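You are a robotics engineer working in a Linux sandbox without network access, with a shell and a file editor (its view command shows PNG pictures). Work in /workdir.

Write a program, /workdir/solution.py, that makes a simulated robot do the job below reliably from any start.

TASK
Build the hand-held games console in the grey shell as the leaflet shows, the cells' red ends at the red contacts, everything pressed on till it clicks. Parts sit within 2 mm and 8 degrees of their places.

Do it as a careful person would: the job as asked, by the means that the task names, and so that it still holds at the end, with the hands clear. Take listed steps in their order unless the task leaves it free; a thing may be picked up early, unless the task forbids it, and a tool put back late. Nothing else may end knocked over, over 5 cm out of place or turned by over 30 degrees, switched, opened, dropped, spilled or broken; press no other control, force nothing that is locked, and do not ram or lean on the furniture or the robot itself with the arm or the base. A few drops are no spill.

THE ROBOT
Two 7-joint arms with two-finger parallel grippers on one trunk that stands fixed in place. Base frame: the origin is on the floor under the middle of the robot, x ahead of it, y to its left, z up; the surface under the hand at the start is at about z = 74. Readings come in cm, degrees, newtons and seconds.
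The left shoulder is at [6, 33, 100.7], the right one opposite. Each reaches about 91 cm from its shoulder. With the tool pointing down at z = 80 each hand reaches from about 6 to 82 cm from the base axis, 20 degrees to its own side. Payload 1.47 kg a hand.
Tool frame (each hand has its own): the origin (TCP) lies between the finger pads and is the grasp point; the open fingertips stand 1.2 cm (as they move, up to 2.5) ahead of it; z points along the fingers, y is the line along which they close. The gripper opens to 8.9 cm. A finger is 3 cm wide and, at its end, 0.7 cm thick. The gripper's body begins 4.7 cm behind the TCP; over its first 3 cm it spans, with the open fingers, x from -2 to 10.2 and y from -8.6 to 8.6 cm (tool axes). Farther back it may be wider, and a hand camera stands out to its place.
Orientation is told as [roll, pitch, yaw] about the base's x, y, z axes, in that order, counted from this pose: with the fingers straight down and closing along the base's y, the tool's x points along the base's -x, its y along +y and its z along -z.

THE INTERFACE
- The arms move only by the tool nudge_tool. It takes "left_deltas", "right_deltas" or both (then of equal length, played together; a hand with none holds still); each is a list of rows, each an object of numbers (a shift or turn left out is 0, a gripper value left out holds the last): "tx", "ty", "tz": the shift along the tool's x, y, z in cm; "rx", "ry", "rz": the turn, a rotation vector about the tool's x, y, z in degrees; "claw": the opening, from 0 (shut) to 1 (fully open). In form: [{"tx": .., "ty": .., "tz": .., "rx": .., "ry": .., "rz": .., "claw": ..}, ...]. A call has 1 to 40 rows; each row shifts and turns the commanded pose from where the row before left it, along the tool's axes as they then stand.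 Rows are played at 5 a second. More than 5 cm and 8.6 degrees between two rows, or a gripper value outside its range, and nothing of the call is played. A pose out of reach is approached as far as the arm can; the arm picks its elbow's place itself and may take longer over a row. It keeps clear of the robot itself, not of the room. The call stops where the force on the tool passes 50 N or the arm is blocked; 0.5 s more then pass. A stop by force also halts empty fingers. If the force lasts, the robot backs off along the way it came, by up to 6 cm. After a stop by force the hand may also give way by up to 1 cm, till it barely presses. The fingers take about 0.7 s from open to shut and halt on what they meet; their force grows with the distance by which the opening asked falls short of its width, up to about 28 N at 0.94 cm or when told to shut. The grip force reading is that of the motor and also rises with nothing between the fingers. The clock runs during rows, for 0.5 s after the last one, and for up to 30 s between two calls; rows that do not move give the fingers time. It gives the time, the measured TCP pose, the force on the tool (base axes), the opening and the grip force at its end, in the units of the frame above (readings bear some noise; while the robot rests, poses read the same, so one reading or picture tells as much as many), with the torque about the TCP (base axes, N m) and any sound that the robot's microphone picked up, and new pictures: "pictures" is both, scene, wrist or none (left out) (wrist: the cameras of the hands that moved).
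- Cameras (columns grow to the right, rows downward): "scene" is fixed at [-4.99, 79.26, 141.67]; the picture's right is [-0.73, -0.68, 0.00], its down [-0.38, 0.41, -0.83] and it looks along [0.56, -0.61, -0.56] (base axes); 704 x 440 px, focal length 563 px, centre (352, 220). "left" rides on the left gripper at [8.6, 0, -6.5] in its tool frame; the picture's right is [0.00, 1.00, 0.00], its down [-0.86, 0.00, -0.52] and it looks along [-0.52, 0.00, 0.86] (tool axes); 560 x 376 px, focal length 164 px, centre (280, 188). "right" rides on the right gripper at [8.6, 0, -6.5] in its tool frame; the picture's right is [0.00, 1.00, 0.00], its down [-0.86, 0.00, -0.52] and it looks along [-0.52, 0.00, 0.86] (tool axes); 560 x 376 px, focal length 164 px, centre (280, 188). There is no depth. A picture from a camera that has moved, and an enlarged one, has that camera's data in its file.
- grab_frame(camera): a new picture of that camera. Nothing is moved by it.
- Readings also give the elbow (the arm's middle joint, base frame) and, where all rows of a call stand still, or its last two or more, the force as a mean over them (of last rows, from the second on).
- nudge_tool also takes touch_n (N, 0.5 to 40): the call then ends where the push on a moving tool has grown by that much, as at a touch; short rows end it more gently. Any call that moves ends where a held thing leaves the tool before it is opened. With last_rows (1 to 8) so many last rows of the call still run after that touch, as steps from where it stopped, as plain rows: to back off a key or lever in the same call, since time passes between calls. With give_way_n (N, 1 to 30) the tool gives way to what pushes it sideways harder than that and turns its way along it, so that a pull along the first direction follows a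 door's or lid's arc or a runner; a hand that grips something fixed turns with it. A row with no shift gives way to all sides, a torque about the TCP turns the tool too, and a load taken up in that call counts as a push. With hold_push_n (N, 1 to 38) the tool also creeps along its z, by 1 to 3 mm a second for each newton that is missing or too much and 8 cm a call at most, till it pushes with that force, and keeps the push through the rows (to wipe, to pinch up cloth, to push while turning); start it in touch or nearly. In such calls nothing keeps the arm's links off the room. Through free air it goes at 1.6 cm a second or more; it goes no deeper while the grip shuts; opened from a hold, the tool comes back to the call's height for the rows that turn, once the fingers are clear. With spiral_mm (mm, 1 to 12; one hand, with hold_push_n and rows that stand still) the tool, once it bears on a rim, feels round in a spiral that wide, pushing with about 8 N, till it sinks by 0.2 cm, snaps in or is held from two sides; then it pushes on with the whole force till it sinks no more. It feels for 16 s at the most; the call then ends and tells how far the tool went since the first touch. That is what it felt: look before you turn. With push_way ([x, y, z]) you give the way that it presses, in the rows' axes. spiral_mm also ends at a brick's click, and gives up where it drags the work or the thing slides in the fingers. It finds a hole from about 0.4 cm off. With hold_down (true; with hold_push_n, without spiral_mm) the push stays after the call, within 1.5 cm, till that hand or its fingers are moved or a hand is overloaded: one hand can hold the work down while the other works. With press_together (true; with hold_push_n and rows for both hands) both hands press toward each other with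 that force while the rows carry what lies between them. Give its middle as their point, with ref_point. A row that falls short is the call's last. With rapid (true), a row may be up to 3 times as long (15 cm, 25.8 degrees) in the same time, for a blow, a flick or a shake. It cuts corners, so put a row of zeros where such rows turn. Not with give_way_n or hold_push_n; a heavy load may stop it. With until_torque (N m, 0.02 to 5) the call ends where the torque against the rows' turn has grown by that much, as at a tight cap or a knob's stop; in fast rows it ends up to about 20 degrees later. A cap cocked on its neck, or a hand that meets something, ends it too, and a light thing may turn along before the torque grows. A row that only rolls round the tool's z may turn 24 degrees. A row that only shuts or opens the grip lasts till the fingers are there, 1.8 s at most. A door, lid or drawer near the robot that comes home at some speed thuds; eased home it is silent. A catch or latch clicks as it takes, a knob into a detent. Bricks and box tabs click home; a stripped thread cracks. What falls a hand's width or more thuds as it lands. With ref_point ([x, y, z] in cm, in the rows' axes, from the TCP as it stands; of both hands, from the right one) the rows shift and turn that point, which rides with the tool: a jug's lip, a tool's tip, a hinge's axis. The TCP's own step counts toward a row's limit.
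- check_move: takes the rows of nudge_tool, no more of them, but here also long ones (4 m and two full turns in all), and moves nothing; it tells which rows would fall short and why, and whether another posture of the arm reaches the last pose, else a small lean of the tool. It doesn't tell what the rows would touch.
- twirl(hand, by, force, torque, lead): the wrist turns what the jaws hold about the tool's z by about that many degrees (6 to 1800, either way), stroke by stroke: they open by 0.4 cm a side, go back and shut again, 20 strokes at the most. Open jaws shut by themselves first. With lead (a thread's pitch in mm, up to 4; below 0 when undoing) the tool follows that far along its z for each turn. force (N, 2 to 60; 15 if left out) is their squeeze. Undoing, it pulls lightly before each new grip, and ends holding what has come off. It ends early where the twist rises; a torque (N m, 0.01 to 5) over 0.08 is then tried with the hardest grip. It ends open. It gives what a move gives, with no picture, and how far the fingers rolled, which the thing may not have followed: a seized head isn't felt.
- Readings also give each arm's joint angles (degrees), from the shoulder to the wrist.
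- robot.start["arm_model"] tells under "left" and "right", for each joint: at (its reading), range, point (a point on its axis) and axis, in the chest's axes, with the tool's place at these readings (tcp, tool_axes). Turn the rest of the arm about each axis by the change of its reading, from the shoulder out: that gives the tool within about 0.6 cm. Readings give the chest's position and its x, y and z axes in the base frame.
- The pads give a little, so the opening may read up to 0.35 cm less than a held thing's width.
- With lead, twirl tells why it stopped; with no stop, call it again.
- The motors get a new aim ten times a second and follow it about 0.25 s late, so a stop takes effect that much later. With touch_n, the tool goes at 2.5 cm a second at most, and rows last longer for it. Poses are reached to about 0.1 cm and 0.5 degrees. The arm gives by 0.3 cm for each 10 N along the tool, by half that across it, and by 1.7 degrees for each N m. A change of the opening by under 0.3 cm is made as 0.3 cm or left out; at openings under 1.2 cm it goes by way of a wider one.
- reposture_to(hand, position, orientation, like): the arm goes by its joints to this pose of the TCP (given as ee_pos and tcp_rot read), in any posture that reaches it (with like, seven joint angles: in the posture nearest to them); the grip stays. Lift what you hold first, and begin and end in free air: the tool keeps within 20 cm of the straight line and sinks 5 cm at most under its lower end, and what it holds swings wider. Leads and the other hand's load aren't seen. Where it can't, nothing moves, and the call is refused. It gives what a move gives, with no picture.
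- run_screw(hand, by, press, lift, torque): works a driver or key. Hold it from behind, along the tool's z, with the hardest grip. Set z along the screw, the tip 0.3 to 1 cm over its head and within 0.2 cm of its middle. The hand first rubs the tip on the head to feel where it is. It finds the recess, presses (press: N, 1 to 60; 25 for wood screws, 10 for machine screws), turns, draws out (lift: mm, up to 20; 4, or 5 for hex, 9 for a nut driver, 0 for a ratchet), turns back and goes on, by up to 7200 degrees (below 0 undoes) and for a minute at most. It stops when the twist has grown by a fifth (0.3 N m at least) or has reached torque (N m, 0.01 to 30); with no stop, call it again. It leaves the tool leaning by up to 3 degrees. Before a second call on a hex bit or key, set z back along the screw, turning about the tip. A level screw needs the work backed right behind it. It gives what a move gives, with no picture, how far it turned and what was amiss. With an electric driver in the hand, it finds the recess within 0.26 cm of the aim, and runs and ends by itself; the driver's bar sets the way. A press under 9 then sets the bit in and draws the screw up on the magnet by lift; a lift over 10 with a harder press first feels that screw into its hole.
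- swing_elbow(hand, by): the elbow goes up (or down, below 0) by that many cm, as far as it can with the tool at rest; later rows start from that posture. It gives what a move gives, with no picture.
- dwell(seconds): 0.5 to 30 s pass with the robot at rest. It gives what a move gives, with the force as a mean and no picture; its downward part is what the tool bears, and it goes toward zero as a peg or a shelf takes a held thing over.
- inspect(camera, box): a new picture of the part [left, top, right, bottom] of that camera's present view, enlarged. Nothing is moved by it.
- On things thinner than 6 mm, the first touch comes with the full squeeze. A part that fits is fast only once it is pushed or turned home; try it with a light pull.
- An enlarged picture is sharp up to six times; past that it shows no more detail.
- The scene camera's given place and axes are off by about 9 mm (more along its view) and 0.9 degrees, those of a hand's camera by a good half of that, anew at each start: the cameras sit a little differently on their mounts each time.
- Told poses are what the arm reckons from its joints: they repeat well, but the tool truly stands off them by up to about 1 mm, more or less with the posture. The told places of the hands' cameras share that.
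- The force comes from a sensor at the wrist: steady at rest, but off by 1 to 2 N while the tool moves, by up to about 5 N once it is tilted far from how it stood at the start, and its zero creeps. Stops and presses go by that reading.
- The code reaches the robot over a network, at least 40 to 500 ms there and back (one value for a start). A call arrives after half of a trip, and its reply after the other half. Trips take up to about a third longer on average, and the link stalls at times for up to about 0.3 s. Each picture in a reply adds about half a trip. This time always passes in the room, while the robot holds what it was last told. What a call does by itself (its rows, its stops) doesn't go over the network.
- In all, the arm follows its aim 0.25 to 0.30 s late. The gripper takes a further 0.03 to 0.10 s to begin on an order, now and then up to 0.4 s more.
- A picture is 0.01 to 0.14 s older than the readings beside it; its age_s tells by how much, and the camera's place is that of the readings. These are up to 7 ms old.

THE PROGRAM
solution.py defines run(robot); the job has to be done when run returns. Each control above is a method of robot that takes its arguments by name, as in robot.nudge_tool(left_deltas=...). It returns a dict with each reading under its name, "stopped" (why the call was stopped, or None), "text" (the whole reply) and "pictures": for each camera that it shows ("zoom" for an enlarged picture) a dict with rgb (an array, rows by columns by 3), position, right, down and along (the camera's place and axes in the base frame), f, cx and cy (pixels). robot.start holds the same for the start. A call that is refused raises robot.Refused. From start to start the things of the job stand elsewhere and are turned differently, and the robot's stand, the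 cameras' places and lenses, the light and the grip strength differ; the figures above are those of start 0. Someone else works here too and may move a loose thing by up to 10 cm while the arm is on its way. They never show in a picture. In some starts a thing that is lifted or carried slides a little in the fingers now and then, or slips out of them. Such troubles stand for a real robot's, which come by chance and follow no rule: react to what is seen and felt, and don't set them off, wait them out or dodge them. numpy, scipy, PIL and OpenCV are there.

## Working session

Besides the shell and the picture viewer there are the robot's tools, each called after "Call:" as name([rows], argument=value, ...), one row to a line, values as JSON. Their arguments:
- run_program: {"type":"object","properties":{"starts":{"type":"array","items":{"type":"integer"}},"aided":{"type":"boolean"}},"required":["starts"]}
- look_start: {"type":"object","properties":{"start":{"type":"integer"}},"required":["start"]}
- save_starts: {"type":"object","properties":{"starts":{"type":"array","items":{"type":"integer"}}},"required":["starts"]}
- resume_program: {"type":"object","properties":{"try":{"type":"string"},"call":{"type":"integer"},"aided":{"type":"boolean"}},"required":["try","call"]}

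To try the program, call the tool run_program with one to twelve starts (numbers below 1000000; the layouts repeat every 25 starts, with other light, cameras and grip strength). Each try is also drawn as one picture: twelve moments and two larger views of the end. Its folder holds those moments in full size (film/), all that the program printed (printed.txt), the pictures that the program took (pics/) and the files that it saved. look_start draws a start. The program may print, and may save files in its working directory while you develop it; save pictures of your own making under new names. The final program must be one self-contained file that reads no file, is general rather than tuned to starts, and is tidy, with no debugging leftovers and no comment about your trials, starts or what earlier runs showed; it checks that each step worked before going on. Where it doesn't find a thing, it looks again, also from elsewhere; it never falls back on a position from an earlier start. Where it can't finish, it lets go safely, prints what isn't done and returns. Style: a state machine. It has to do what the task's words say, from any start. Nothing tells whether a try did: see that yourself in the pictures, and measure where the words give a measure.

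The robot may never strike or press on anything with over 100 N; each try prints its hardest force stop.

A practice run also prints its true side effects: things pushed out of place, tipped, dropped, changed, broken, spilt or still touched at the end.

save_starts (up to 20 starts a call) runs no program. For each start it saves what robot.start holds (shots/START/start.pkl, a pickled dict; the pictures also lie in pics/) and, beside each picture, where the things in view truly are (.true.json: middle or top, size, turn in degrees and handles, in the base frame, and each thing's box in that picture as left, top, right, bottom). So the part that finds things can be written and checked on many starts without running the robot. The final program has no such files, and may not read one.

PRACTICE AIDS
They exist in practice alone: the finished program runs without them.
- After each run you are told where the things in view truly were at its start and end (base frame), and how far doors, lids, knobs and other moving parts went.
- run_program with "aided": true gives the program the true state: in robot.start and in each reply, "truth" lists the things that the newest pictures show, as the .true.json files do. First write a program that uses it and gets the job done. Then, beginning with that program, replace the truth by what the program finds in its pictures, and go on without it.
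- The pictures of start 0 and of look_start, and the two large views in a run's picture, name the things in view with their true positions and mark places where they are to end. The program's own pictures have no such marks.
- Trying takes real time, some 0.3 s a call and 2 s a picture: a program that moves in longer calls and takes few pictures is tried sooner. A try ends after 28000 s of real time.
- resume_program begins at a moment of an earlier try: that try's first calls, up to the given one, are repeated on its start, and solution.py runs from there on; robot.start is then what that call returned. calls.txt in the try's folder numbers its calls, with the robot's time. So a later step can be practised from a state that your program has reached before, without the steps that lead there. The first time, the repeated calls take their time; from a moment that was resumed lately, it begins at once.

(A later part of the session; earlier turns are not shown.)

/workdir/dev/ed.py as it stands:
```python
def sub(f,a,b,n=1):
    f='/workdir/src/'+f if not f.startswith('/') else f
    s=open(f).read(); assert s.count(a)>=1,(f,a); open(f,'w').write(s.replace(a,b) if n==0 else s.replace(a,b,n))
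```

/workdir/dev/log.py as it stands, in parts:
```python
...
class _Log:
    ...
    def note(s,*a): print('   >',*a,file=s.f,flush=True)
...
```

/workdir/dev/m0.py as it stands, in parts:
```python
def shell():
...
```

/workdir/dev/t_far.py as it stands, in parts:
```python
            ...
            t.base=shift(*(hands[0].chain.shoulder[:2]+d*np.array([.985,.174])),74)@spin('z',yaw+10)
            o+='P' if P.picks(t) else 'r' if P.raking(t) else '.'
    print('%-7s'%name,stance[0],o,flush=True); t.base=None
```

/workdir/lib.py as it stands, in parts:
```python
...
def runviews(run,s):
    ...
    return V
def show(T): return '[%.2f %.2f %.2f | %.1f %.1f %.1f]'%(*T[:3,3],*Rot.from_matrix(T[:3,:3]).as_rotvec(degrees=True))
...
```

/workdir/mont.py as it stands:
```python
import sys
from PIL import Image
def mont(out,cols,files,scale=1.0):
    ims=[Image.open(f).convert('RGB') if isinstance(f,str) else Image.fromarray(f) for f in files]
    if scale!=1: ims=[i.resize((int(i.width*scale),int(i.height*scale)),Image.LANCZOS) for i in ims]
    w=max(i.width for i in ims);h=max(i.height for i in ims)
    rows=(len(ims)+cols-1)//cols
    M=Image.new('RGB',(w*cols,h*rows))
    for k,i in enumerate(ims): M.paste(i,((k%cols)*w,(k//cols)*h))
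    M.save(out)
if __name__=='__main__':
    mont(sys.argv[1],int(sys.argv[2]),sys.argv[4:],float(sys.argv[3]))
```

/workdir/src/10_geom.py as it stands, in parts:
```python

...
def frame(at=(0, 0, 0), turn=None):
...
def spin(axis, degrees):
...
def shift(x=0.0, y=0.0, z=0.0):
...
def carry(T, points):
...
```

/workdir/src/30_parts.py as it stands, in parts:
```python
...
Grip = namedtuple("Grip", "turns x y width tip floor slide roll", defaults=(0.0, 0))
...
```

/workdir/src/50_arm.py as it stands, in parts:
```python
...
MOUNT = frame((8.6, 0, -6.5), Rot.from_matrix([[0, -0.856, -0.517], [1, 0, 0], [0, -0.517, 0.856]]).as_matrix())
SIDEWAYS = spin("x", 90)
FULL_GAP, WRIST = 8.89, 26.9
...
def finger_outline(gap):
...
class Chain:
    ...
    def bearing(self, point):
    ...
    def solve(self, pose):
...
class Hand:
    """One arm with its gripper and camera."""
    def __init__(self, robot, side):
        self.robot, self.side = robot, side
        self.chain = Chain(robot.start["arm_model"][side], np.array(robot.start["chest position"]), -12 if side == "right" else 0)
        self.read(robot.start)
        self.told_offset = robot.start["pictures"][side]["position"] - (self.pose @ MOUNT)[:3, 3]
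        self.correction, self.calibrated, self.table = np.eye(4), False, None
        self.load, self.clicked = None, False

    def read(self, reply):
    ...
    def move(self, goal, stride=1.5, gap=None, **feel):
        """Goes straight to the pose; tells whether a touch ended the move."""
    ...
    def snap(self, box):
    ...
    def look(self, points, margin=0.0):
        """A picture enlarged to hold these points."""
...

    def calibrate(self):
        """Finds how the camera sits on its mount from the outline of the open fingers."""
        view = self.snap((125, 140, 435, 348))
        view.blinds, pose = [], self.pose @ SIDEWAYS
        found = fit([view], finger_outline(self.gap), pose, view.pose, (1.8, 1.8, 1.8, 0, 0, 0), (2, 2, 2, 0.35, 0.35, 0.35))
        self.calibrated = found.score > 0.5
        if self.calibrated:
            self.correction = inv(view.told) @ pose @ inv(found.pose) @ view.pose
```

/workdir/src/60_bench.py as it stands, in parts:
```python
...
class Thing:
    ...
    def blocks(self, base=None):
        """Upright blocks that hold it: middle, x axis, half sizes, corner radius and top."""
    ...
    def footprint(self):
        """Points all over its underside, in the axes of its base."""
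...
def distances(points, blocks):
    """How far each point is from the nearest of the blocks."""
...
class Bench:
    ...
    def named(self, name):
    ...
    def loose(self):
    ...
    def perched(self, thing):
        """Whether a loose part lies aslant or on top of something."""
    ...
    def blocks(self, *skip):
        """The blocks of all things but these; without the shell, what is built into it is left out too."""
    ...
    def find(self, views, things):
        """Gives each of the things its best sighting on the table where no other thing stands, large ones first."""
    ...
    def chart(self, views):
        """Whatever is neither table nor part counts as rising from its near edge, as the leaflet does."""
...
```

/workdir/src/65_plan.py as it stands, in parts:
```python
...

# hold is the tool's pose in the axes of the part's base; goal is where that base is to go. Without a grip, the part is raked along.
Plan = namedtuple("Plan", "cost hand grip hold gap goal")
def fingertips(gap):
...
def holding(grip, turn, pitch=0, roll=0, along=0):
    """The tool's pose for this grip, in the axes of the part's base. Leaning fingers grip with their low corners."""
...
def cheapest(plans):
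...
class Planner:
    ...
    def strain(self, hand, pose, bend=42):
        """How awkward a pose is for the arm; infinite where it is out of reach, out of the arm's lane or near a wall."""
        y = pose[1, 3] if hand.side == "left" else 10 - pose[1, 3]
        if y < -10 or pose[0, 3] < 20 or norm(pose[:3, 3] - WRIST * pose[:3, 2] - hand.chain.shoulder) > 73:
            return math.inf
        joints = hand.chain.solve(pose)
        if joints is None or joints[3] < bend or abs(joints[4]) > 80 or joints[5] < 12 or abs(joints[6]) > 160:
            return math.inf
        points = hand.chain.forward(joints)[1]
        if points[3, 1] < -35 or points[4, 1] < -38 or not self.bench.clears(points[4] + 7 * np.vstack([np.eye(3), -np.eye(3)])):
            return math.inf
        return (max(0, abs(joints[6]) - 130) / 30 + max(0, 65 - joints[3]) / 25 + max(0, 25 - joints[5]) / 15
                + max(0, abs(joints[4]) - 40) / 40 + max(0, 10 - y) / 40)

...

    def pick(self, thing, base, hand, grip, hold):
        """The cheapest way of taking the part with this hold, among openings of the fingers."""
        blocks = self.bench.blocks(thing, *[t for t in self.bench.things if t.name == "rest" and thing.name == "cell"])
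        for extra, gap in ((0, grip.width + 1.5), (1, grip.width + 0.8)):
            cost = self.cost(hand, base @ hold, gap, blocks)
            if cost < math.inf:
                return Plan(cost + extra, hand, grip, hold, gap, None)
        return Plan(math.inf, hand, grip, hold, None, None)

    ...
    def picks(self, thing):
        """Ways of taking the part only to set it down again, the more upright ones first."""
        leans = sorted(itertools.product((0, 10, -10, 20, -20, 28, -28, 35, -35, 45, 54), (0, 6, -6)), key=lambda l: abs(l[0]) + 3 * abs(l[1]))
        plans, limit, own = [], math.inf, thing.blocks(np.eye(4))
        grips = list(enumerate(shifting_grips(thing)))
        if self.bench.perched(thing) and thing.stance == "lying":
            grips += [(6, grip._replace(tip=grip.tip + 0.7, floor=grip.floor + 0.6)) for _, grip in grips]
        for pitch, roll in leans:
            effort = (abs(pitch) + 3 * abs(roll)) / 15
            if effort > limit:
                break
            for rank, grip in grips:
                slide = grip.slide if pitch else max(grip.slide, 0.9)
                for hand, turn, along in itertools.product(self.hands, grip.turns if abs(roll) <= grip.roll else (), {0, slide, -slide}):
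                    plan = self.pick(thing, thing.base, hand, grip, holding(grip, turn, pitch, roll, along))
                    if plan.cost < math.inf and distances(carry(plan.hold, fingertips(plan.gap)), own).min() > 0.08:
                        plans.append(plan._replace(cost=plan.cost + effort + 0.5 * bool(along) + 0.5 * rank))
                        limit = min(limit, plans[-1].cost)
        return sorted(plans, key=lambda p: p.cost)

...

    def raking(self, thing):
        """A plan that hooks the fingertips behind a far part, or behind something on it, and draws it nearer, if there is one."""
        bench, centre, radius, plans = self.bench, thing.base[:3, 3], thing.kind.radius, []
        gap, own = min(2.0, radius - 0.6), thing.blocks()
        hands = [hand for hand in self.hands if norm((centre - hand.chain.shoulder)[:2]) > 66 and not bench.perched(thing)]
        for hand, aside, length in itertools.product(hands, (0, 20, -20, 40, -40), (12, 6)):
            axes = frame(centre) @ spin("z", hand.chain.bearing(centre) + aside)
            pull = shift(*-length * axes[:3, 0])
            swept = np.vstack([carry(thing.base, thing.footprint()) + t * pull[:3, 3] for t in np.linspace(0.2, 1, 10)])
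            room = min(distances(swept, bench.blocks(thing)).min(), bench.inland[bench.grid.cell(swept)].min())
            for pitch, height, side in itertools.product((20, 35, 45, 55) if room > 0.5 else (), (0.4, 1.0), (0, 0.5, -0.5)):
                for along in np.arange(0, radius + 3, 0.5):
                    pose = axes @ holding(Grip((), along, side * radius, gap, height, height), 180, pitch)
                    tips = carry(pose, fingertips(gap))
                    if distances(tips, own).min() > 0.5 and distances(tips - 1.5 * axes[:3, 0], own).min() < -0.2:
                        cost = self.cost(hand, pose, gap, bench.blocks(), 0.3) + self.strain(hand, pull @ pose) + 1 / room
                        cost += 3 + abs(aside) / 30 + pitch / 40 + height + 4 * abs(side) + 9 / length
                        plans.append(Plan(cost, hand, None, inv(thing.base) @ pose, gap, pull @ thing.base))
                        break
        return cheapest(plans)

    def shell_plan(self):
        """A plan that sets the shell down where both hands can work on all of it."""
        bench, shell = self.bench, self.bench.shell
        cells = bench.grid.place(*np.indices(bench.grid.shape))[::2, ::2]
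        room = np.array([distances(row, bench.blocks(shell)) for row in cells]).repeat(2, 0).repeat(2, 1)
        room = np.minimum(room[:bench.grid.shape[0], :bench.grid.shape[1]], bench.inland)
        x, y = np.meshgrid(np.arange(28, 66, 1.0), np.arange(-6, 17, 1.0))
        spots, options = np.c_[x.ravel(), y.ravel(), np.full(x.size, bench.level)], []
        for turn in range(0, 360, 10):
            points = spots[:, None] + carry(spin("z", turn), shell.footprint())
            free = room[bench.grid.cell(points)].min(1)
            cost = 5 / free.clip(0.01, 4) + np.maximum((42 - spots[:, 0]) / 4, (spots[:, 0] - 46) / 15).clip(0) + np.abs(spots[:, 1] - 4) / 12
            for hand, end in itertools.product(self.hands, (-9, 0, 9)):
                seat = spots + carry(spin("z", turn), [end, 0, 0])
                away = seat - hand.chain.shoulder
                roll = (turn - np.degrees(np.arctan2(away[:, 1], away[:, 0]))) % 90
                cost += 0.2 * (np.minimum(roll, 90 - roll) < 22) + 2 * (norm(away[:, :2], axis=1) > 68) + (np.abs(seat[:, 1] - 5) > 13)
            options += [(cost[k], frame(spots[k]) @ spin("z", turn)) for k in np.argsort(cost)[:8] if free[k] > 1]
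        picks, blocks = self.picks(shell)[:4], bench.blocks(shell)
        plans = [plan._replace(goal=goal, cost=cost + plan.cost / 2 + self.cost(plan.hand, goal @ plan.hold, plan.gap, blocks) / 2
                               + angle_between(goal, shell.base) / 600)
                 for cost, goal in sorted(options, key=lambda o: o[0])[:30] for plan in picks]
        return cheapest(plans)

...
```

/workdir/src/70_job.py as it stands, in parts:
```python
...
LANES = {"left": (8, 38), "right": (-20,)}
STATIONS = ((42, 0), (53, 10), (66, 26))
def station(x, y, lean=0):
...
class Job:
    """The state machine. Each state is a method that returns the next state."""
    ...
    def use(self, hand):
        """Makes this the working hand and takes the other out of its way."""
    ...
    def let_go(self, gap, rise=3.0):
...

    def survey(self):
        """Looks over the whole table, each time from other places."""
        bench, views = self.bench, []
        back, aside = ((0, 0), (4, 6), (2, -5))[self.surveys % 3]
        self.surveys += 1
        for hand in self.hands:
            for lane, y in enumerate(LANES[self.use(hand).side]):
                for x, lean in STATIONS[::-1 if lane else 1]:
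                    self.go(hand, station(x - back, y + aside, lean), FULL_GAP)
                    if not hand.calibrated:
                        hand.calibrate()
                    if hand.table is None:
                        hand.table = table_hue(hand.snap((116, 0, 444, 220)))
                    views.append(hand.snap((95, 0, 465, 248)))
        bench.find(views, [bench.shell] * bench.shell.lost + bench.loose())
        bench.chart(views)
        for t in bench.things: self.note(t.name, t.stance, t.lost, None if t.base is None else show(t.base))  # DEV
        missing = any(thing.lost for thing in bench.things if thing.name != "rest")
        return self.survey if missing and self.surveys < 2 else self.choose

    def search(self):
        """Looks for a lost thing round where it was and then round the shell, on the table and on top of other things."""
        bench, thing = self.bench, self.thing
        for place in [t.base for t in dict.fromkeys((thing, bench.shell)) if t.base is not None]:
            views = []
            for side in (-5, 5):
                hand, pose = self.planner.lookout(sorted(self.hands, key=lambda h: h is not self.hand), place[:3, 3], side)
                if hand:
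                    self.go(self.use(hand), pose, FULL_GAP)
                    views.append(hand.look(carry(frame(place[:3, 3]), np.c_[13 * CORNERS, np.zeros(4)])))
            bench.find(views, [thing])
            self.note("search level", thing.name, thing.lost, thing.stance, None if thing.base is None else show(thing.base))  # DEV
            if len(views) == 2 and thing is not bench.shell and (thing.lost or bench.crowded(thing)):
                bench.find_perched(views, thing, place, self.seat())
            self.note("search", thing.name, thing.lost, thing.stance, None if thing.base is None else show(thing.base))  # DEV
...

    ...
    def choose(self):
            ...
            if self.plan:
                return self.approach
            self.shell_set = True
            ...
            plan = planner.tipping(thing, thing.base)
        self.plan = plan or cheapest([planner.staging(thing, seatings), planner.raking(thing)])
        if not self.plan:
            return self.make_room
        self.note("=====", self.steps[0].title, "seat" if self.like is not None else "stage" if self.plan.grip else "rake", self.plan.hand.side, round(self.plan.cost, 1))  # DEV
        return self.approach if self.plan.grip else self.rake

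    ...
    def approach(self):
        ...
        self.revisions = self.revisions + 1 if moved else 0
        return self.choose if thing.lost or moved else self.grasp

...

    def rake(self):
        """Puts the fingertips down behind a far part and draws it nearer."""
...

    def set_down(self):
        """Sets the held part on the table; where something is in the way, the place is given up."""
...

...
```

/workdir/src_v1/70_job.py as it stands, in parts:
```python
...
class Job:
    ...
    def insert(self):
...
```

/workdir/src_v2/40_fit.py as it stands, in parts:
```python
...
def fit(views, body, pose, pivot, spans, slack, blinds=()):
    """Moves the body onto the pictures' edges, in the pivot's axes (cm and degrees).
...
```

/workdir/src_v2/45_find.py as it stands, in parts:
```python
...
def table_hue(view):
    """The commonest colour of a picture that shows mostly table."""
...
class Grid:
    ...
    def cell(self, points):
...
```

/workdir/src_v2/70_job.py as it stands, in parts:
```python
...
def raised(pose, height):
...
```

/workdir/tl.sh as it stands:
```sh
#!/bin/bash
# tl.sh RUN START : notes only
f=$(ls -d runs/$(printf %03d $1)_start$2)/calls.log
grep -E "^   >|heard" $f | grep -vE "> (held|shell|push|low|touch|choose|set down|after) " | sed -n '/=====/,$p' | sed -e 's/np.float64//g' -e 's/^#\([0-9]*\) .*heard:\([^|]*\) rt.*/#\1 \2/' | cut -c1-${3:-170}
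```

```bash
cd /workdir; cat > t.py <<'E'
from lib import *
L=pickle.load(open('runs/017_start32/log.pkl','rb'))
class R: start=L[0][2]
print(L[0][2]['arm_model']['right']['range'])
for side in ('right','left'):
  h=Hand(R,side)
  for pitch in (35,45,50,55,60):
    o=''
    for d in np.arange(82,92,1.):
        pose=shift(*(h.chain.shoulder[:2]+d*np.array([.985,.174])),74)@spin('z',10)@holding(Grip((),0,0,2,.4,.4),180,pitch)
        j=h.chain.solve(pose); o+=' %d:'%d+('-' if j is None else '%d/%d/%d/%d'%(j[1],j[3],j[4],j[5]))
    print(side,pitch,o)
E
python t.py; grep -A14 " rake " runs/017_start27/calls.log | cut -c1-220
```

```text
[[-175.0, 175.0], [-116.0, 118.0], [-175.0, 175.0], [-3.0, 181.0], [-175.0, 175.0], [-95.0, 178.0], [-175.0, 175.0]]
right 35  82:68/58/22/19 83:71/52/20/22 84:75/45/18/25 85:81/33/16/31 86:- 87:- 88:- 89:- 90:- 91:-
right 45  82:67/65/48/4 83:69/61/42/5 84:71/57/36/7 85:74/52/31/9 86:78/45/26/12 87:83/35/21/17 88:- 89:- 90:- 91:-
right 50  82:69/61/77/0 83:71/59/68/1 84:73/56/58/2 85:75/53/49/3 86:78/48/40/4 87:82/41/31/7 88:88/29/22/12 89:- 90:- 91:-
right 55  82:71/55/111/0 83:73/52/101/0 84:75/50/89/0 85:77/48/77/0 86:80/45/64/0 87:83/41/50/1 88:87/34/35/4 89:- 90:- 91:-
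right 60  82:70/73/-11/-24 83:72/69/-13/-22 84:74/64/-16/-20 85:80/40/110/-1 86:83/37/93/-1 87:87/34/75/-1 88:91/29/53/0 89:- 90:- 91:-
left 35  82:67/59/0/18 83:70/53/0/21 84:74/46/0/24 85:80/33/0/30 86:- 87:- 88:- 89:- 90:- 91:-
left 45  82:65/70/0/0 83:67/65/0/1 84:70/60/0/4 85:73/54/0/7 86:77/47/0/10 87:82/36/0/15 88:- 89:- 90:- 91:-
left 50  82:66/72/0/-8 83:68/68/0/-6 84:70/63/0/-4 85:73/58/0/-1 86:76/52/0/1 87:80/44/0/4 88:87/31/0/11 89:- 90:- 91:-
left 55  82:67/74/0/-16 83:69/70/0/-14 84:71/65/0/-12 85:74/60/0/-10 86:77/55/0/-7 87:80/48/0/-3 88:85/38/0/0 89:- 90:- 91:-
left 60  82:69/74/0/-24 83:71/70/0/-22 84:73/66/0/-19 85:76/61/0/-17 86:78/55/0/-14 87:82/49/0/-11 88:86/40/0/-6 89:- 90:- 91:-
   > ===== orange grip cover rake left 7.4
#323 t534.6 repos  l n0 [87.46, 30.29, 83.55] [0.4, 45.0, 140.8] F[0.5, 0.4, -1.0] g3.28/0 J3 0 J7 -77  rt4.0
#324 t536.0 nudge  l n3 [87.38, 30.23, 80.83] [-0.2, 45.2, 140.9] F[0.3, 0.2, -0.6] g1.96/0 J3 2 J7 -80  rt1.4
#325 t538.8 nudge {'touch_n': 4} l n9 [87.4, 30.24, 76.94] [-0.2, 45.2, 140.5] F[1.3, 0.6, 0.7] g1.96/0 J3 3 J7 -82  rt2.7
#326 t543.9 nudge {'touch_n': 8} l n22 [78.98, 37.12, 76.92] [0.2, 44.6, 140.8] F[0.8, -0.5, 3.0] g1.96/0 J3 8 J7 -103  rt7.8
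#327 t545.5 nudge  l n4 [80.61, 35.86, 76.94] [0.1, 44.5, 140.6] F[-1.6, 1.8, 3.4] g1.96/0 J3 7 J7 -99  rt1.9
   > choose at 327
#328 t547.2 nudge  l n5 [80.61, 35.78, 82.57] [0.2, 44.6, 140.7] F[0.3, 0.3, -0.8] g1.96/0 J3 6 J7 -94  rt1.8
#329 t550.1 repos  l n0 [67.99, 35.08, 88.98] [0.1, 10.0, -173.3] F[0.7, 0.3, -1.1] g1.96/0 J3 -1 J7 6  rt3.1
#330 t551.7 nudge  l n1 [68.01, 35.04, 88.97] [0.1, 9.9, -173.4] F[0.4, 0.3, -0.9] g8.89/0 J3 -1 J7 5  rt1.5
#331 t551.7 inspe {'camera': 'left'} rt0.9
#332 t553.2 repos  l n0 [66.91, 45.05, 88.98] [0.1, 9.9, -173.4] F[0.4, 0.7, -0.9] g8.89/0 J3 -2 J7 -6  rt1.3
#333 t553.2 inspe {'camera': 'left'} rt0.9
   > search level orange False upright [75.32 40.80 74.00 | 0.0 0.0 167.1]
   > search orange False upright [75.32 40.80 74.00 | 0.0 0.0 167.1]
```

```bash
cd /workdir; python - <<'E'
import sys; sys.path.insert(0,'dev')
from ed import sub
f='65_plan.py'
sub(f,"35, -35, 45, 54)","35, -35, 41, 47)")
sub(f,"abs(joints[4]) > 80 or joints[5] < 12 or","abs(joints[4]) > 80 or joints[5] < bend - 30 or")
sub(f,'''out of the arm's lane or near a wall."""''','''out of the arm's lane or near a wall.

        Elbow and wrist have to stay bent: the lower bend is, the straighter they may be.
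        """''')
sub(f,"def pick(self, thing, base, hand, grip, hold):","def pick(self, thing, base, hand, grip, hold, bend=42):")
sub(f,"cost = self.cost(hand, base @ hold, gap, blocks)\n","cost = self.cost(hand, base @ hold, gap, blocks, bend=bend)\n")
sub(f,"holding(grip, turn, pitch, roll, along))\n","holding(grip, turn, pitch, roll, along), 34 if pitch > 30 else 42)\n")
sub(f,"itertools.product((20, 35, 45, 55) if","itertools.product((20, 35, 42, 48) if")
sub(f,'''                    pose = axes @ holding(Grip((), along, side * radius, gap, height, height), 180, pitch)
''','''                    hook = Grip((), along, side * radius, gap, height, height)
                    pose = axes @ holding(hook, 180, pitch)
''')
sub(f,'''                        cost = self.cost(hand, pose, gap, bench.blocks(), 0.3) + self.strain(hand, pull @ pose) + 1 / room
''','''                        end = pull @ axes @ holding(hook, 180, min(pitch, 30))
                        cost = self.cost(hand, pose, gap, bench.blocks(), 0.3, 34) + self.strain(hand, end) + 1 / room
''')
sub(f,"inv(thing.base) @ pose, gap, pull @ thing.base))","inv(thing.base) @ pose, gap, end @ inv(pose) @ thing.base))")
E
(python dev/t_far.py cell main module purple > /tmp/a & python dev/t_far.py red orange screen cap > /tmp/b; wait); cat /tmp/a /tmp/b
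```

```text
cell    l  80 PPPPPPPPP 83 PPPPPPPPP 85 PPP.PP.PP 87 PP......P
main    u  80 PPPPPPPPP 83 PPPPPPPPP 85 PP.PPPP.P 87 P...PP...
module  u  80 PPPPPPPPP 83 PPPPPPPPP 85 PPrPPPPrP 87 P...P....
purple  u  80 PPPPPPPPr 83 PPPPPPPr. 85 PPPPPPPr. 87 PP..PPr..
red     l  80 PPPPPPPPP 83 PPPPPPPPP 85 PP.PPPP.P 87 P...P....
red     u  80 PPPPPPPPP 83 PPPPPPPPP 85 PPPPPPPPP 87 PPPPPPPPP
orange  u  80 rrPPPPPPr 83 .rPPPPPPr 85 ...PPPP.. 87 ...PPPP..
screen  u  80 PPPPrrPPP 83 PPPr..rPP 85 PPP....PP 87 PP......P
cap     u  80 PPPPPPPPP 83 PPPPPPPPP 85 PPPPPPPPP 87 PPPPPPPPP
```

```bash
cd /workdir; python - <<'E'
import sys; sys.path.insert(0,'dev')
from ed import sub
sub('50_arm.py','''        """Finds how the camera sits on its mount from the outline of the open fingers."""
        view = self.snap((125, 140, 435, 348))
        view.blinds, pose = [], self.pose @ SIDEWAYS
        found = fit([view], finger_outline(self.gap), pose, view.pose, (1.8, 1.8, 1.8, 0, 0, 0), (2, 2, 2, 0.35, 0.35, 0.35))
        self.calibrated = found.score > 0.5
        if self.calibrated:
            self.correction = inv(view.told) @ pose @ inv(found.pose) @ view.pose
''','''        """Finds how the camera sits on its mount from the outline of the open fingers, against all backgrounds met so far."""
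        view = self.snap((125, 140, 435, 348))
        view.blinds, view.pose = [], MOUNT
        self.finger_views.append(view)
        slack = np.array([2, 2, 2, 0.35, 0.35, 0.35]) / len(self.finger_views) ** 0.5
        found = fit(self.finger_views, finger_outline(self.gap), SIDEWAYS, MOUNT, (1.8, 1.8, 1.8, 0, 0, 0), slack)
        self.correction = inv(MOUNT) @ SIDEWAYS @ inv(found.pose) @ MOUNT
        self.calibrated = found.score > 0.6 and len(self.finger_views) > 2
        self.robot.note("calibrated", self.side, round(found.score, 2), show(self.correction))  # DEV
''')
sub('50_arm.py',"self.correction, self.calibrated, self.table = np.eye(4), False, None","self.correction, self.calibrated, self.finger_views, self.table = np.eye(4), False, [], None")
sub('70_job.py','''        for hand in self.hands:
            for lane, y in enumerate(LANES[self.use(hand).side]):
''','''        for hand in self.hands:
            taken = []
            for lane, y in enumerate(LANES[self.use(hand).side]):
''')
sub('70_job.py','''                    views.append(hand.snap((95, 0, 465, 248)))
''','''                    taken.append(hand.snap((95, 0, 465, 248)))
            for view in taken:
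                view.pose = view.told @ hand.correction
            views += taken
''')
E
cat > dev/drag.py <<'E'
def go(robot):
    job=Job(robot); job.survey(); b=job.bench
    for name,force in (('orange',4),('screen',4),('cream',8),('main',4)):
        t=b.named(name); c=t.base[:3,3]
        hand=min(job.hands,key=lambda h:norm(c-h.chain.shoulder)); job.use(hand)
        axes=frame(c)@spin('z',hand.chain.bearing(c)); top=t.kind.height if name!='main' else .15
        pitch=35 if norm((c-hand.chain.shoulder)[:2])>74 else 20
        pose=axes@holding(Grip((),0,0,2.0,top,top),180,pitch)
        if job.planner.strain(hand,pose,34)==math.inf: robot.note('skip',name); continue
        job.go(hand,raised(pose,4),2.0)
        hand.move(raised(pose,-.4),.3,touch_n=2)
        hand.look(carry(t.base,t.kind.hull),3); robot.note('TRUTH',name,[x for x in robot.log[-2][2].get('truth',[]) if name[:4] in x['name'] ], hand.pose[2,3]-pose[2,3])
        hand.move(shift(*-5*axes[:3,0])@hand.pose,.4,hold_push_n=force,push_way=(-hand.pose[2,:3]).tolist())
        hand.look(carry(t.base,t.kind.hull),6); robot.note('TRUTH',name,[x for x in robot.log[-2][2].get('truth',[]) if name[:4] in x['name']], hand.pose[2,3]-pose[2,3])
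        hand.move(raised(hand.pose,4),.7)
E
./mk.sh dev/drag.py
```

```text
(no output)
```

Call:
run_program(starts=[34,33], aided=true)

```text
start 34: the program ran to its end; ended at 112 s after 61 calls; force stops 0; side effects: none; picture: runs/018_start34/film.png
truly, at the start (base frame, cm): grey console shell middle [67.9, 13.0, 75.4], turned -89.0 degrees; green main board middle [56.8, 11.7, 74.4], turned -79.0 degrees; white key board middle [72.7, 32.6, 75.3], turned 80.0 degrees; purple key board middle [47.4, 24.2, 75.3], turned -109.0 degrees; teal lithium cell middle [45.4, 37.5, 74.9], turned 17.0 degrees; teal lithium cell middle [68.3, 42.3, 74.9], turned 173.0 degrees; blue computer module middle [45.6, -8.0, 74.7], turned -71.0 degrees; black direction pad middle [72.7, 51.5, 74.9], turned -87.0 degrees; red button middle [65.2, -9.6, 74.7], turned -91.0 degrees; yellow button middle [57.6, -13.1, 74.7], turned 64.0 degrees; orange grip cover middle [90.0, 42.3, 75.0], turned -68.0 degrees; cream grip cover middle [78.2, 11.2, 75.0], turned 11.0 degrees; black screen cover middle [73.3, -7.4, 75.0], turned -61.0 degrees; grey thumb cap middle [61.2, 28.2, 74.8], turned 140.0 degrees; grey thumb cap middle [78.3, 21.0, 74.8], turned -137.0 degrees; cream cell rest middle [58.8, 42.0, 74.5], turned -90.0 degrees
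truly, at the end (base frame, cm): grey console shell middle [66.5, 13.0, 75.4], turned -84.0 degrees; green main board middle [52.5, 13.2, 74.4], turned -80.0 degrees; white key board middle [72.7, 32.6, 75.3], turned 80.0 degrees; purple key board middle [47.4, 24.2, 75.3], turned -109.0 degrees; teal lithium cell middle [45.4, 37.5, 74.9], turned 17.0 degrees; teal lithium cell middle [68.3, 42.3, 74.9], turned 173.0 degrees; blue computer module middle [45.6, -8.0, 74.7], turned -71.0 degrees; black direction pad middle [72.7, 51.5, 74.9], turned -87.0 degrees; red button middle [65.2, -9.6, 74.7], turned -91.0 degrees; yellow button middle [57.6, -13.1, 74.7], turned 64.0 degrees; orange grip cover middle [86.1, 41.8, 75.0], turned -67.0 degrees; cream grip cover middle [74.1, 12.3, 75.0], turned 7.0 degrees; black screen cover middle [70.1, -8.6, 75.0], turned -61.0 degrees; grey thumb cap middle [61.2, 28.2, 74.8], turned 140.0 degrees; grey thumb cap middle [78.3, 21.0, 74.8], turned -137.0 degrees; cream cell rest middle [58.8, 42.0, 74.5], turned -90.0 degrees

start 33: the program ran to its end; ended at 104 s after 54 calls; force stops 0; side effects: none; picture: runs/018_start33/film.png
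truly, at the start (base frame, cm): grey console shell middle [61.2, 6.6, 75.4], turned -89.0 degrees; green main board middle [66.6, 25.5, 74.4], turned -51.0 degrees; white key board middle [73.5, 7.4, 75.3], turned -15.0 degrees; purple key board middle [44.9, -10.7, 75.3], turned -138.0 degrees; teal lithium cell middle [58.2, 42.3, 75.3], turned -90.0 degrees; teal lithium cell middle [53.5, 27.1, 74.9], turned 146.0 degrees; blue computer module middle [66.8, -10.3, 74.7], turned 160.0 degrees; black direction pad middle [39.6, 25.6, 74.9], turned -94.0 degrees; red button middle [47.4, 8.7, 74.7], turned -146.0 degrees; yellow button middle [52.8, 15.7, 74.7], turned -127.0 degrees; orange grip cover middle [84.1, 39.8, 75.0], turned -48.0 degrees; cream grip cover middle [63.6, -27.2, 75.0], turned 135.0 degrees; black screen cover middle [47.2, -27.8, 75.0], turned -141.0 degrees; grey thumb cap middle [73.2, -5.3, 74.8], turned -7.0 degrees; grey thumb cap middle [80.8, -17.4, 74.8], turned -68.0 degrees; cream cell rest middle [58.2, 40.1, 74.5], turned -90.0 degrees
truly, at the end (base frame, cm): grey console shell middle [61.2, 6.6, 75.4], turned -89.0 degrees; green main board middle [62.0, 26.0, 74.4], turned -51.0 degrees; white key board middle [73.5, 7.4, 75.3], turned -15.0 degrees; purple key board middle [44.9, -10.7, 75.3], turned -138.0 degrees; teal lithium cell middle [58.2, 42.3, 75.3], turned -90.0 degrees; teal lithium cell middle [53.5, 27.1, 74.9], turned 146.0 degrees; blue computer module middle [66.8, -10.3, 74.7], turned 160.0 degrees; black direction pad middle [39.6, 25.6, 74.9], turned -94.0 degrees; red button middle [47.4, 8.7, 74.7], turned -146.0 degrees; yellow button middle [52.8, 15.7, 74.7], turned -127.0 degrees; orange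 grip cover middle [80.2, 39.5, 75.0], turned -49.0 degrees; cream grip cover middle [59.4, -27.7, 75.0], turned 134.0 degrees; black screen cover middle [47.2, -27.8, 75.0], turned -141.0 degrees; grey thumb cap middle [73.2, -5.3, 74.8], turned -7.0 degrees; grey thumb cap middle [80.8, -17.4, 74.8], turned -68.0 degrees; cream cell rest middle [58.2, 40.1, 74.5], turned -90.0 degrees
```

```bash
cd /workdir; grep -h calibrated runs/018*/calls.log; grep -h "TRUTH" runs/018*/calls.log | awk '{print $3,$NF}' | cut -c1-14 | tr '\n' ' '; python - <<'E'
import sys; sys.path.insert(0,'dev')
from ed import sub
s=open('src/65_plan.py').read()
a=s.index('    def raking(self, thing):'); b=s.index('    def shell_plan(self):')
s=s[:a]+'''    def dragging(self, thing):
        """A plan that puts the shut fingertips on a far part and draws it nearer across the table, if there is one."""
        bench, centre, own, plans = self.bench, thing.base[:3, 3], thing.blocks(), []
        spots = [thing.footprint().max(0) * (u, v, 0) for u, v in itertools.product((0, 0.6, -0.6), repeat=2)]
        hands = [hand for hand in self.hands if norm((centre - hand.chain.shoulder)[:2]) > 66 and not bench.perched(thing)]
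        for hand, aside, length in itertools.product(hands, (0, 20, -20, 40, -40), (12, 6)):
            way = spin("z", hand.chain.bearing(centre) + aside)
            pull = shift(*-length * way[:3, 0])
            swept = np.vstack([carry(thing.base, thing.footprint()) + t * pull[:3, 3] for t in np.linspace(0.2, 1, 10)])
            room = min(distances(swept, bench.blocks(thing)).min(), bench.inland[bench.grid.cell(swept)].min())
            for spot, pitch in itertools.product(spots if room > 0.5 else (), (20, 35, 42, 48)):
                start, end = (frame(carry(thing.base, spot)) @ way @ holding(Grip((), 0, 0, 0, 0, 0), 180, p) for p in (pitch, min(pitch, 30)))
                height = next(h for h in np.arange(0, 4, 0.1) if distances(carry(raised(start, h), fingertips(0)), own).min() > 0)
                start, end = raised(start, height), raised(pull @ end, height)
                cost = self.cost(hand, start, 0, bench.blocks(thing), 0.3, 34) + self.strain(hand, end) + 1 / room
                cost += 3 + abs(aside) / 30 + 9 / length + pitch / 40 + 3 * norm(spot) / thing.kind.radius + height + 9 * (height < 0.1)
                plans.append(Plan(cost, hand, None, inv(thing.base) @ start, 0, end @ inv(start) @ thing.base))
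        return cheapest(plans)

'''+s[b:]
s=s.replace("Without a grip, the part is raked along.","Without a grip, the part is dragged.")
open('src/65_plan.py','w').write(s)
s=open('src/70_job.py').read()
a=s.index('    def rake(self):'); b=s.index('    def set_down(self):')
s=s[:a]+'''    def drag(self):
        """Presses lightly on a far part and draws it nearer."""
        thing, plan, hand = self.thing, self.plan, self.hand
        start = thing.base @ plan.hold
        hand.move(raised(start, 1.2), 0.5, touch_n=4)
        if hand.move(raised(start, -0.5), 0.25, touch_n=2):
            end = raised(plan.goal @ plan.hold, hand.pose[2, 3] - start[2, 3])
            hand.move(end, 0.4, hold_push_n=4, push_way=(-hand.pose[2, :3]).tolist())
            thing.base = shift(*(hand.pose - start)[:2, 3]) @ thing.base
        self.planner.failed.append((hand, start))
        thing.lost = True
        self.let_go(plan.gap)
        return self.choose

'''+s[b:]
s=s.replace("planner.raking(thing)","planner.dragging(thing)").replace('else "rake"','else "drag"').replace("return self.approach if self.plan.grip else self.rake","return self.approach")
s=s.replace("return self.choose if thing.lost or moved else self.grasp","return self.choose if thing.lost or moved else self.grasp if self.plan.grip else self.drag")
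open('src/70_job.py','w').write(s)
E
cat src/10_geom.py | sed -n '1,42p' | grep -A3 "def carry"; sed -i 's/P.raking/P.dragging/' dev/t_far.py; time (python dev/t_far.py cell main module purple > /tmp/a & python dev/t_far.py red orange screen > /tmp/b; wait); cat /tmp/a /tmp/b
```

```text
   > calibrated right 0.76 [0.24 -0.38 -0.45 | 0.1 -0.0 -0.2]
   > calibrated right 0.77 [0.24 -0.39 -0.45 | 0.1 -0.0 -0.2]
   > calibrated right 0.77 [0.23 -0.39 -0.44 | 0.1 0.0 -0.3]
   > calibrated left 0.42 [0.68 -0.88 1.56 | -0.0 0.0 -0.2]
   > calibrated left 0.77 [0.65 0.18 -0.20 | 0.1 0.3 0.0]
   > calibrated left 0.53 [0.68 -0.42 0.78 | -0.0 0.2 0.1]
   > calibrated left 0.77 [0.66 0.17 -0.20 | 0.0 0.3 0.1]
   > calibrated right 0.72 [-0.32 0.29 -0.30 | -0.1 0.1 -0.4]
   > calibrated right 0.76 [-0.31 0.27 -0.29 | -0.1 0.1 -0.4]
   > calibrated right 0.79 [-0.31 0.27 -0.29 | -0.1 0.1 -0.4]
   > calibrated left 0.68 [-0.00 -0.80 0.94 | -0.2 0.0 -0.0]
   > calibrated left 0.8 [-0.01 -0.73 0.84 | -0.0 0.1 0.0]
   > calibrated left 0.82 [-0.00 -0.73 0.84 | -0.1 0.1 0.1]
orange 0.16791 orange 0.14737 cream 0.186319 cream 0.114751 main 0.7089096 main 0.6517761 orange 0.32282 orange 0.29285 screen 0.15901 screen 0.13235 cream 0.285631 cream 0.272838 main 0.7695824 main 0.6334529 def carry(T, points):
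    return np.asarray(points, float) @ T[:3, :3].T + T[:3, 3]


cell    l  80 PPPPPPPPP 83 PPPPPPPPP 85 PPPrPPrPP 87 PPrrrrrrP
main    u  80 PPPPPPPPP 83 PPPPPPPPP 85 PPrPPPPrP 87 PrrrPPrrr
module  u  80 PPPPPPPPP 83 PPPPPPPPP 85 PPrPPPPrP 87 PrrrPrrrr
purple  u  80 PPPPPPPPr 83 PPPPPPPrr 85 PPPPPPPrr 87 PPrrPPrrr
red     l  80 PPPPPPPPP 83 PPPPPPPPP 85 PPrPPPPrP 87 PrrrPrrrr
red     u  80 PPPPPPPPP 83 PPPPPPPPP 85 PPPPPPPPP 87 PPPPPPPPP
orange  u  80 rrPPPPPPr 83 rrPPPPPPr 85 rrrPPPPrr 87 rrrPPPPrr
screen  u  80 PPPPrrPPP 83 PPPrrrrPP 85 PPPrrrrPP 87 PPrrrrrrP
real	5m34.093s
user	9m35.923s
sys	0m0.208s
```

```bash
cd /workdir; cat > t.py <<'E'
from lib import *
def cal(vs,gap):
    slack=np.array([2,2,2,.35,.35,.35])/len(vs)**.5; body=finger_outline(gap)
    fs=[fit(vs,body,shift(*MOUNT[:3,:3]@(0,y,z))@SIDEWAYS,MOUNT,(1.4,.7,.8,0,0,0),slack) for y in (-.6,.6) for z in (-1.2,0,1.2)]
    f=max(fs,key=lambda f:f.score); return '%.2f %s %s'%(f.score,show(inv(MOUNT)@SIDEWAYS@inv(f.pose)@MOUNT),[round(f.score,2) for f in fs])
for run,s in ((18,33),(18,34),(17,34),(17,35),(17,31),(17,51)):
    V=runviews(run,s)
    for side in ('left','right'):
        vs=[v for n,v in V.items() if abs(v.f-296.3)<.2 and n<32 and v.side==side]
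        for v in vs: v.blinds=[]; v.pose=MOUNT
        for k in {1,len(vs),min(3,len(vs))}:
            t=time.time(); print(s,side,k,cal(vs[:k],vs[0].gap),'%.1fs'%(time.time()-t))
E
python t.py
```

```text
33 left 1 0.74 [0.65 0.19 -0.21 | 0.1 0.3 0.0] [0.58, 0.74, 0.49, 0.49, 0.56, 0.51] 0.3s
33 left 3 0.76 [0.65 0.17 -0.21 | 0.0 0.3 0.0] [0.6, 0.76, 0.36, 0.49, 0.6, 0.54] 0.4s
33 left 4 0.77 [0.66 0.17 -0.20 | 0.0 0.3 0.0] [0.6, 0.77, 0.38, 0.53, 0.59, 0.55] 0.7s
33 right 1 0.76 [0.24 -0.38 -0.46 | 0.1 -0.0 -0.2] [0.38, 0.55, 0.49, 0.52, 0.76, 0.76] 0.3s
33 right 3 0.77 [0.23 -0.39 -0.44 | 0.1 0.0 -0.3] [0.36, 0.54, 0.53, 0.46, 0.77, 0.77] 0.6s
34 left 1 0.81 [0.00 -0.71 0.81 | -0.1 0.1 0.2] [0.36, 0.51, 0.51, 0.81, 0.81, 0.51] 0.3s
34 left 3 0.83 [0.00 -0.72 0.83 | -0.1 0.1 0.1] [0.34, 0.41, 0.41, 0.83, 0.83, 0.41] 0.6s
34 right 1 0.72 [-0.32 0.29 -0.30 | -0.1 0.1 -0.4] [0.55, 0.72, 0.72, 0.43, 0.56, 0.43] 0.3s
34 right 3 0.79 [-0.31 0.27 -0.29 | -0.1 0.1 -0.4] [0.6, 0.79, 0.79, 0.43, 0.55, 0.44] 0.6s
34 left 1 0.81 [-0.00 -0.72 0.81 | -0.2 0.2 0.1] [0.4, 0.48, 0.51, 0.81, 0.81, 0.5] 0.2s
34 right 1 0.72 [-0.32 0.29 -0.30 | -0.1 0.1 -0.4] [0.56, 0.72, 0.72, 0.39, 0.56, 0.43] 0.2s
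35 left 1 0.58 [0.21 0.03 -0.07 | -0.1 -0.2 -0.0] [0.47, 0.58, 0.31, 0.4, 0.58, 0.41] 0.2s
35 right 1 0.67 [-0.17 0.20 -0.73 | -0.1 0.1 -0.1] [0.37, 0.67, 0.67, 0.38, 0.51, 0.54] 0.2s
31 left 1 0.64 [0.19 -0.07 -0.67 | 0.0 0.2 -0.0] [0.42, 0.64, 0.64, 0.38, 0.64, 0.64] 0.3s
31 right 1 0.80 [0.47 -0.56 -0.22 | -0.0 0.3 -0.1] [0.37, 0.62, 0.55, 0.6, 0.8, 0.8] 0.3s
51 left 1 0.86 [-0.37 0.54 -0.95 | 0.1 0.1 0.2] [0.46, 0.86, 0.86, 0.42, 0.53, 0.43] 0.3s
51 right 1 0.81 [0.12 -0.38 -1.08 | 0.1 -0.2 0.1] [0.36, 0.54, 0.6, 0.47, 0.6, 0.81] 0.3s
```

```bash
cd /workdir; python - <<'E'
import sys; sys.path.insert(0,'dev')
from ed import sub
s=open('src/50_arm.py').read()
a=s.index('    def calibrate(self):')
s=s[:a]+'''    def calibrate(self, views):
        """Finds how the camera sits on its mount from pictures of the open fingers against several backgrounds."""
        for view in views:
            view.blinds, view.pose = [], MOUNT
        body, slack = finger_outline(self.gap), np.array([2, 2, 2, 0.35, 0.35, 0.35]) / len(views) ** 0.5
        found = max((fit(views, body, shift(*MOUNT[:3, :3] @ (0, down, along)) @ SIDEWAYS, MOUNT, (1.4, 0.6, 0.8, 0, 0, 0), slack)
                     for down in (-0.9, 0, 0.9) for along in (-1.2, 0, 1.2)), key=lambda f: f.score)
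        self.correction, self.calibrated = inv(MOUNT) @ SIDEWAYS @ inv(found.pose) @ MOUNT, found.score > 0.56
        self.robot.note("calibrated", self.side, round(found.score, 2), show(self.correction))  # DEV
'''
s=s.replace("self.correction, self.calibrated, self.finger_views, self.table = np.eye(4), False, [], None","self.correction, self.calibrated, self.table = np.eye(4), False, None")
open('src/50_arm.py','w').write(s)
s=open('src/70_job.py').read()
a=s.index('    def survey(self):'); b=s.index('    def search(self):')
s=s[:a]+'''    def sweep(self, hand, back, aside):
        """Pictures of this hand's share of the table. On the way, its camera is calibrated."""
        views, fingers = [], []
        for lane, y in enumerate(LANES[self.use(hand).side]):
            for x, lean in STATIONS[::-1 if lane else 1]:
                self.go(hand, station(x - back, y + aside, lean), FULL_GAP)
                if not hand.calibrated and not lane:
                    fingers.append(hand.snap((125, 140, 435, 348)))
                if hand.table is None:
                    hand.table = table_hue(hand.snap((116, 0, 444, 220)))
                views.append(hand.snap((95, 0, 465, 248)))
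        if fingers:
            hand.calibrate(fingers)
        for view in views:
            view.pose = view.told @ hand.correction
        return views

    def survey(self):
        """Looks over the whole table, each time from other places."""
        bench, offset = self.bench, ((0, 0), (4, 6), (2, -5))[self.surveys % 3]
        self.surveys += 1
        views = [view for hand in self.hands for view in self.sweep(hand, *offset)]
        bench.find(views, [bench.shell] * bench.shell.lost + bench.loose())
        bench.chart(views)
        for t in bench.things: self.note(t.name, t.stance, t.lost, None if t.base is None else show(t.base))  # DEV
        missing = any(thing.lost for thing in bench.things if thing.name != "rest") or not all(hand.calibrated for hand in self.hands)
        return self.survey if missing and self.surveys < 2 else self.choose

'''+s[b:]
open('src/70_job.py','w').write(s)
E
./tl.sh 17 31 130 | grep -v "weight\|snap" | head -90
```

```text
   > ===== shell left
   > relocate shell [('u', 0.82, 0.63), ('u', 0.65, 0.47), ('u', 0.82, 0.63)] [0.04 -0.07 0.00 | -0.0 -0.0 -0.0]
   > ===== left cell seat left 0.3
   > relocate cell [('l', 0.96, 0.85), ('l', 0.32, 0.8), ('l', 0.96, 0.85)] [-0.06 -0.02 -0.00 | -0.0 -0.0 -0.1]
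   > ===== right cell seat left 0.9
   > relocate cell [('l', 0.04, 0.03), ('l', 0.04, 0.03)] [0.09 -0.31 0.00 | 0.0 -0.0 3.3]
   > search level cell False lying [59.00 29.53 74.00 | 0.0 0.0 -12.1]
   > search cell False lying [59.00 29.53 74.00 | 0.0 0.0 -12.1]
   > ===== right cell seat left 0.7
   > relocate cell [('l', 0.95, 0.82), ('l', 0.31, 0.75), ('l', 0.96, 0.83)] [-0.05 -0.04 -0.00 | -0.0 -0.0 -0.2]
   > ===== main board stage left 1.2
   > relocate main [('u', 0.81, 0.74), ('u', 0.6, 0.63), ('u', 0.81, 0.74)] [0.11 0.08 -0.00 | -0.0 0.0 -0.1]
   > ===== main board seat left 0.6
   > relocate main [('u', 0.82, 0.8), ('u', 0.61, 0.72), ('u', 0.82, 0.81)] [0.02 -0.01 -0.00 | -0.0 0.0 -0.1]
   > PUT ASIDE [62.00 10.00 74.00 | -0.0 -0.0 -90.0]
   > ===== main board seat left 0.4
   > relocate main [('u', 0.79, 0.77), ('u', 0.61, 0.67), ('u', 0.79, 0.77)] [0.12 -0.00 -0.00 | 0.0 0.0 -0.1]
   > PUT ASIDE [60.00 10.00 74.00 | -0.0 -0.0 -90.0]
   > ===== main board seat left 0.4
   > relocate main [('u', 0.79, 0.77), ('u', 0.61, 0.69), ('u', 0.79, 0.77)] [0.05 0.04 -0.00 | 0.0 0.0 0.3]
   > DROPPED main
   > search level main True upright [40.41 4.15 74.00 | -0.0 -0.0 -90.2]
   > search main False upright [41.18 3.82 75.76 | 31.0 -33.6 -86.8]
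   > ===== main board stage right 3.3
   > relocate perched main 0.59
   > ===== main board seat right 0.8
   > relocate main [('u', 0.86, 0.81), ('u', 0.61, 0.74), ('u', 0.86, 0.81)] [0.06 0.18 0.00 | 0.0 0.0 -0.3]
   > ===== computer module stage right 2.6
   > relocate module [('u', 0.82, 0.72), ('u', 0.72, 0.62), ('u', 0.82, 0.72)] [-0.08 0.02 0.00 | -0.0 0.0 0.2]
   > ===== computer module seat right 0.7
   > relocate module [('u', 0.83, 0.58), ('u', 0.73, 0.58), ('u', 0.82, 0.57)] [0.12 0.04 0.00 | -0.0 -0.0 0.4]
   > ===== white key board seat left 0.6
   > relocate white [('u', 0.85, 0.66), ('u', 0.47, 0.38), ('u', 0.85, 0.66)] [0.00 -0.07 0.00 | -0.0 -0.0 0.1]
   > ===== purple key board seat right 0.6
   > relocate purple [('u', 0.79, 0.73), ('u', 0.38, 0.42), ('u', 0.79, 0.73)] [0.07 -0.20 0.00 | -0.0 0.0 -0.0]
   > PUT ASIDE [50.00 -12.00 74.00 | -0.0 -0.0 -90.0]
   > ===== purple key board seat right 0.5
   > relocate purple [('u', 0.79, 0.78), ('u', 0.37, 0.43), ('u', 0.79, 0.78)] [-0.04 -0.01 0.00 | -0.0 0.0 -0.1]
   > ===== yellow button stage left 0.4
   > relocate yellow [('l', 0.96, 0.81), ('l', 0.73, 0.38), ('u', 0.75, 0.34), ('l', 0.97, 0.81), ('l', 0.76, 0.42)] [0.11 0.30 -0
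   > ===== yellow button seat left 0.9
   > relocate yellow [('u', 0.75, 0.4), ('u', 0.95, 0.73), ('l', 0.76, 0.37), ('l', 0.71, 0.32)] [-0.50 0.06 -0.00 | -0.0 0.0 140.
   > ===== red button stage right 0.2
   > relocate red [('l', 0.51, 0.22), ('l', 0.53, 0.25), ('u', 0.75, 0.34), ('l', 0.97, 0.85)] [-0.12 -0.46 -0.00 | -0.0 -0.0 -0.7
   > ===== red button seat right 0.9
   > relocate red [('u', 0.76, 0.34), ('u', 0.97, 0.79), ('l', 0.85, 0.52), ('l', 0.75, 0.37)] [-0.47 0.05 0.00 | 0.0 -0.0 100.0]
   > ===== direction pad seat left 0.5
   > relocate pad [('u', 0.89, 0.7), ('u', 0.89, 0.7)] [-0.06 0.01 0.00 | 0.0 -0.0 -0.0]
   > ===== orange grip cover stage left 1.9
   > relocate orange [('u', 0.9, 0.75), ('u', 0.71, 0.69), ('u', 0.9, 0.75)] [-0.00 0.11 -0.00 | 0.0 0.0 -0.1]
   > ===== orange grip cover seat left 0.6
   > relocate orange [('u', 0.86, 0.73), ('u', 0.69, 0.68), ('u', 0.86, 0.73)] [-0.05 -0.18 -0.00 | 0.0 -0.0 -0.6]
   > PUT ASIDE [52.00 12.00 74.00 | -0.0 -0.0 -90.0]
   > ===== orange grip cover seat left 0.3
   > relocate orange [('u', 0.83, 0.62), ('u', 0.67, 0.58), ('u', 0.84, 0.62)] [-0.06 0.10 -0.00 | 0.0 -0.0 0.3]
   > PUT ASIDE [52.00 12.00 74.00 | -0.0 -0.0 -90.0]
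   > ===== orange grip cover seat left 0.3
   > relocate orange [('u', 0.83, 0.63), ('u', 0.67, 0.58), ('u', 0.84, 0.62)] [-0.05 0.04 -0.00 | 0.0 -0.0 0.5]
   > ===== cream grip cover stage right 2.1
   > relocate cream [('u', 0.89, 0.69), ('u', 0.63, 0.51), ('u', 0.89, 0.69)] [-0.01 0.16 0.00 | 0.0 0.0 0.3]
   > ===== cream grip cover seat right 0.7
   > relocate cream [('u', 0.82, 0.52), ('u', 0.61, 0.45), ('u', 0.82, 0.52)] [0.00 -0.08 0.00 | -0.0 -0.0 -0.3]
   > spiral [-0.10 0.11 0.32 | -0.1 0.2 0.6]
   > BACK OFF
   > spiral [-0.02 0.18 0.32 | 0.6 0.3 -1.2]
   > BACK OFF
   > PUT ASIDE [52.00 -4.00 74.00 | -0.0 -0.0 -90.0]
   > ===== cream grip cover seat left 1.3
   > relocate cream [('u', 0.87, 0.69), ('u', 0.65, 0.56), ('u', 0.87, 0.69)] [-0.04 0.03 0.00 | -0.0 0.0 0.2]
   > ===== screen cover seat right 0.6
   > relocate screen [('u', 0.9, 0.71), ('u', 0.9, 0.71)] [-0.04 -0.00 0.00 | 0.0 -0.0 -0.1]
   > PUT ASIDE [54.00 0.00 74.00 | 0.0 0.0 30.0]
   > ===== screen cover seat right 0.5
   > relocate screen [('u', 0.9, 0.79), ('u', 0.9, 0.79)] [0.24 -0.02 0.00 | 0.0 0.0 -0.1]
   > PUT ASIDE [54.00 0.00 74.00 | 0.0 0.0 30.0]
   > ===== screen cover seat right 0.5
   > relocate screen [('u', 0.92, 0.82), ('u', 0.92, 0.82)] [0.26 -0.01 0.00 | 0.0 0.0 -0.1]
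   > ===== left thumb cap seat right 0.7
   > relocate cap [('u', 0.93, 0.74), ('u', 0.93, 0.74)] [-0.08 0.01 0.00 | -0.0 -0.0 -0.0]
   > ===== right thumb cap seat left 1.9
   > relocate cap [('u', 0.89, 0.74), ('u', 0.89, 0.74)] [-0.03 -0.10 -0.00 | -0.0 0.0 -0.0]
```

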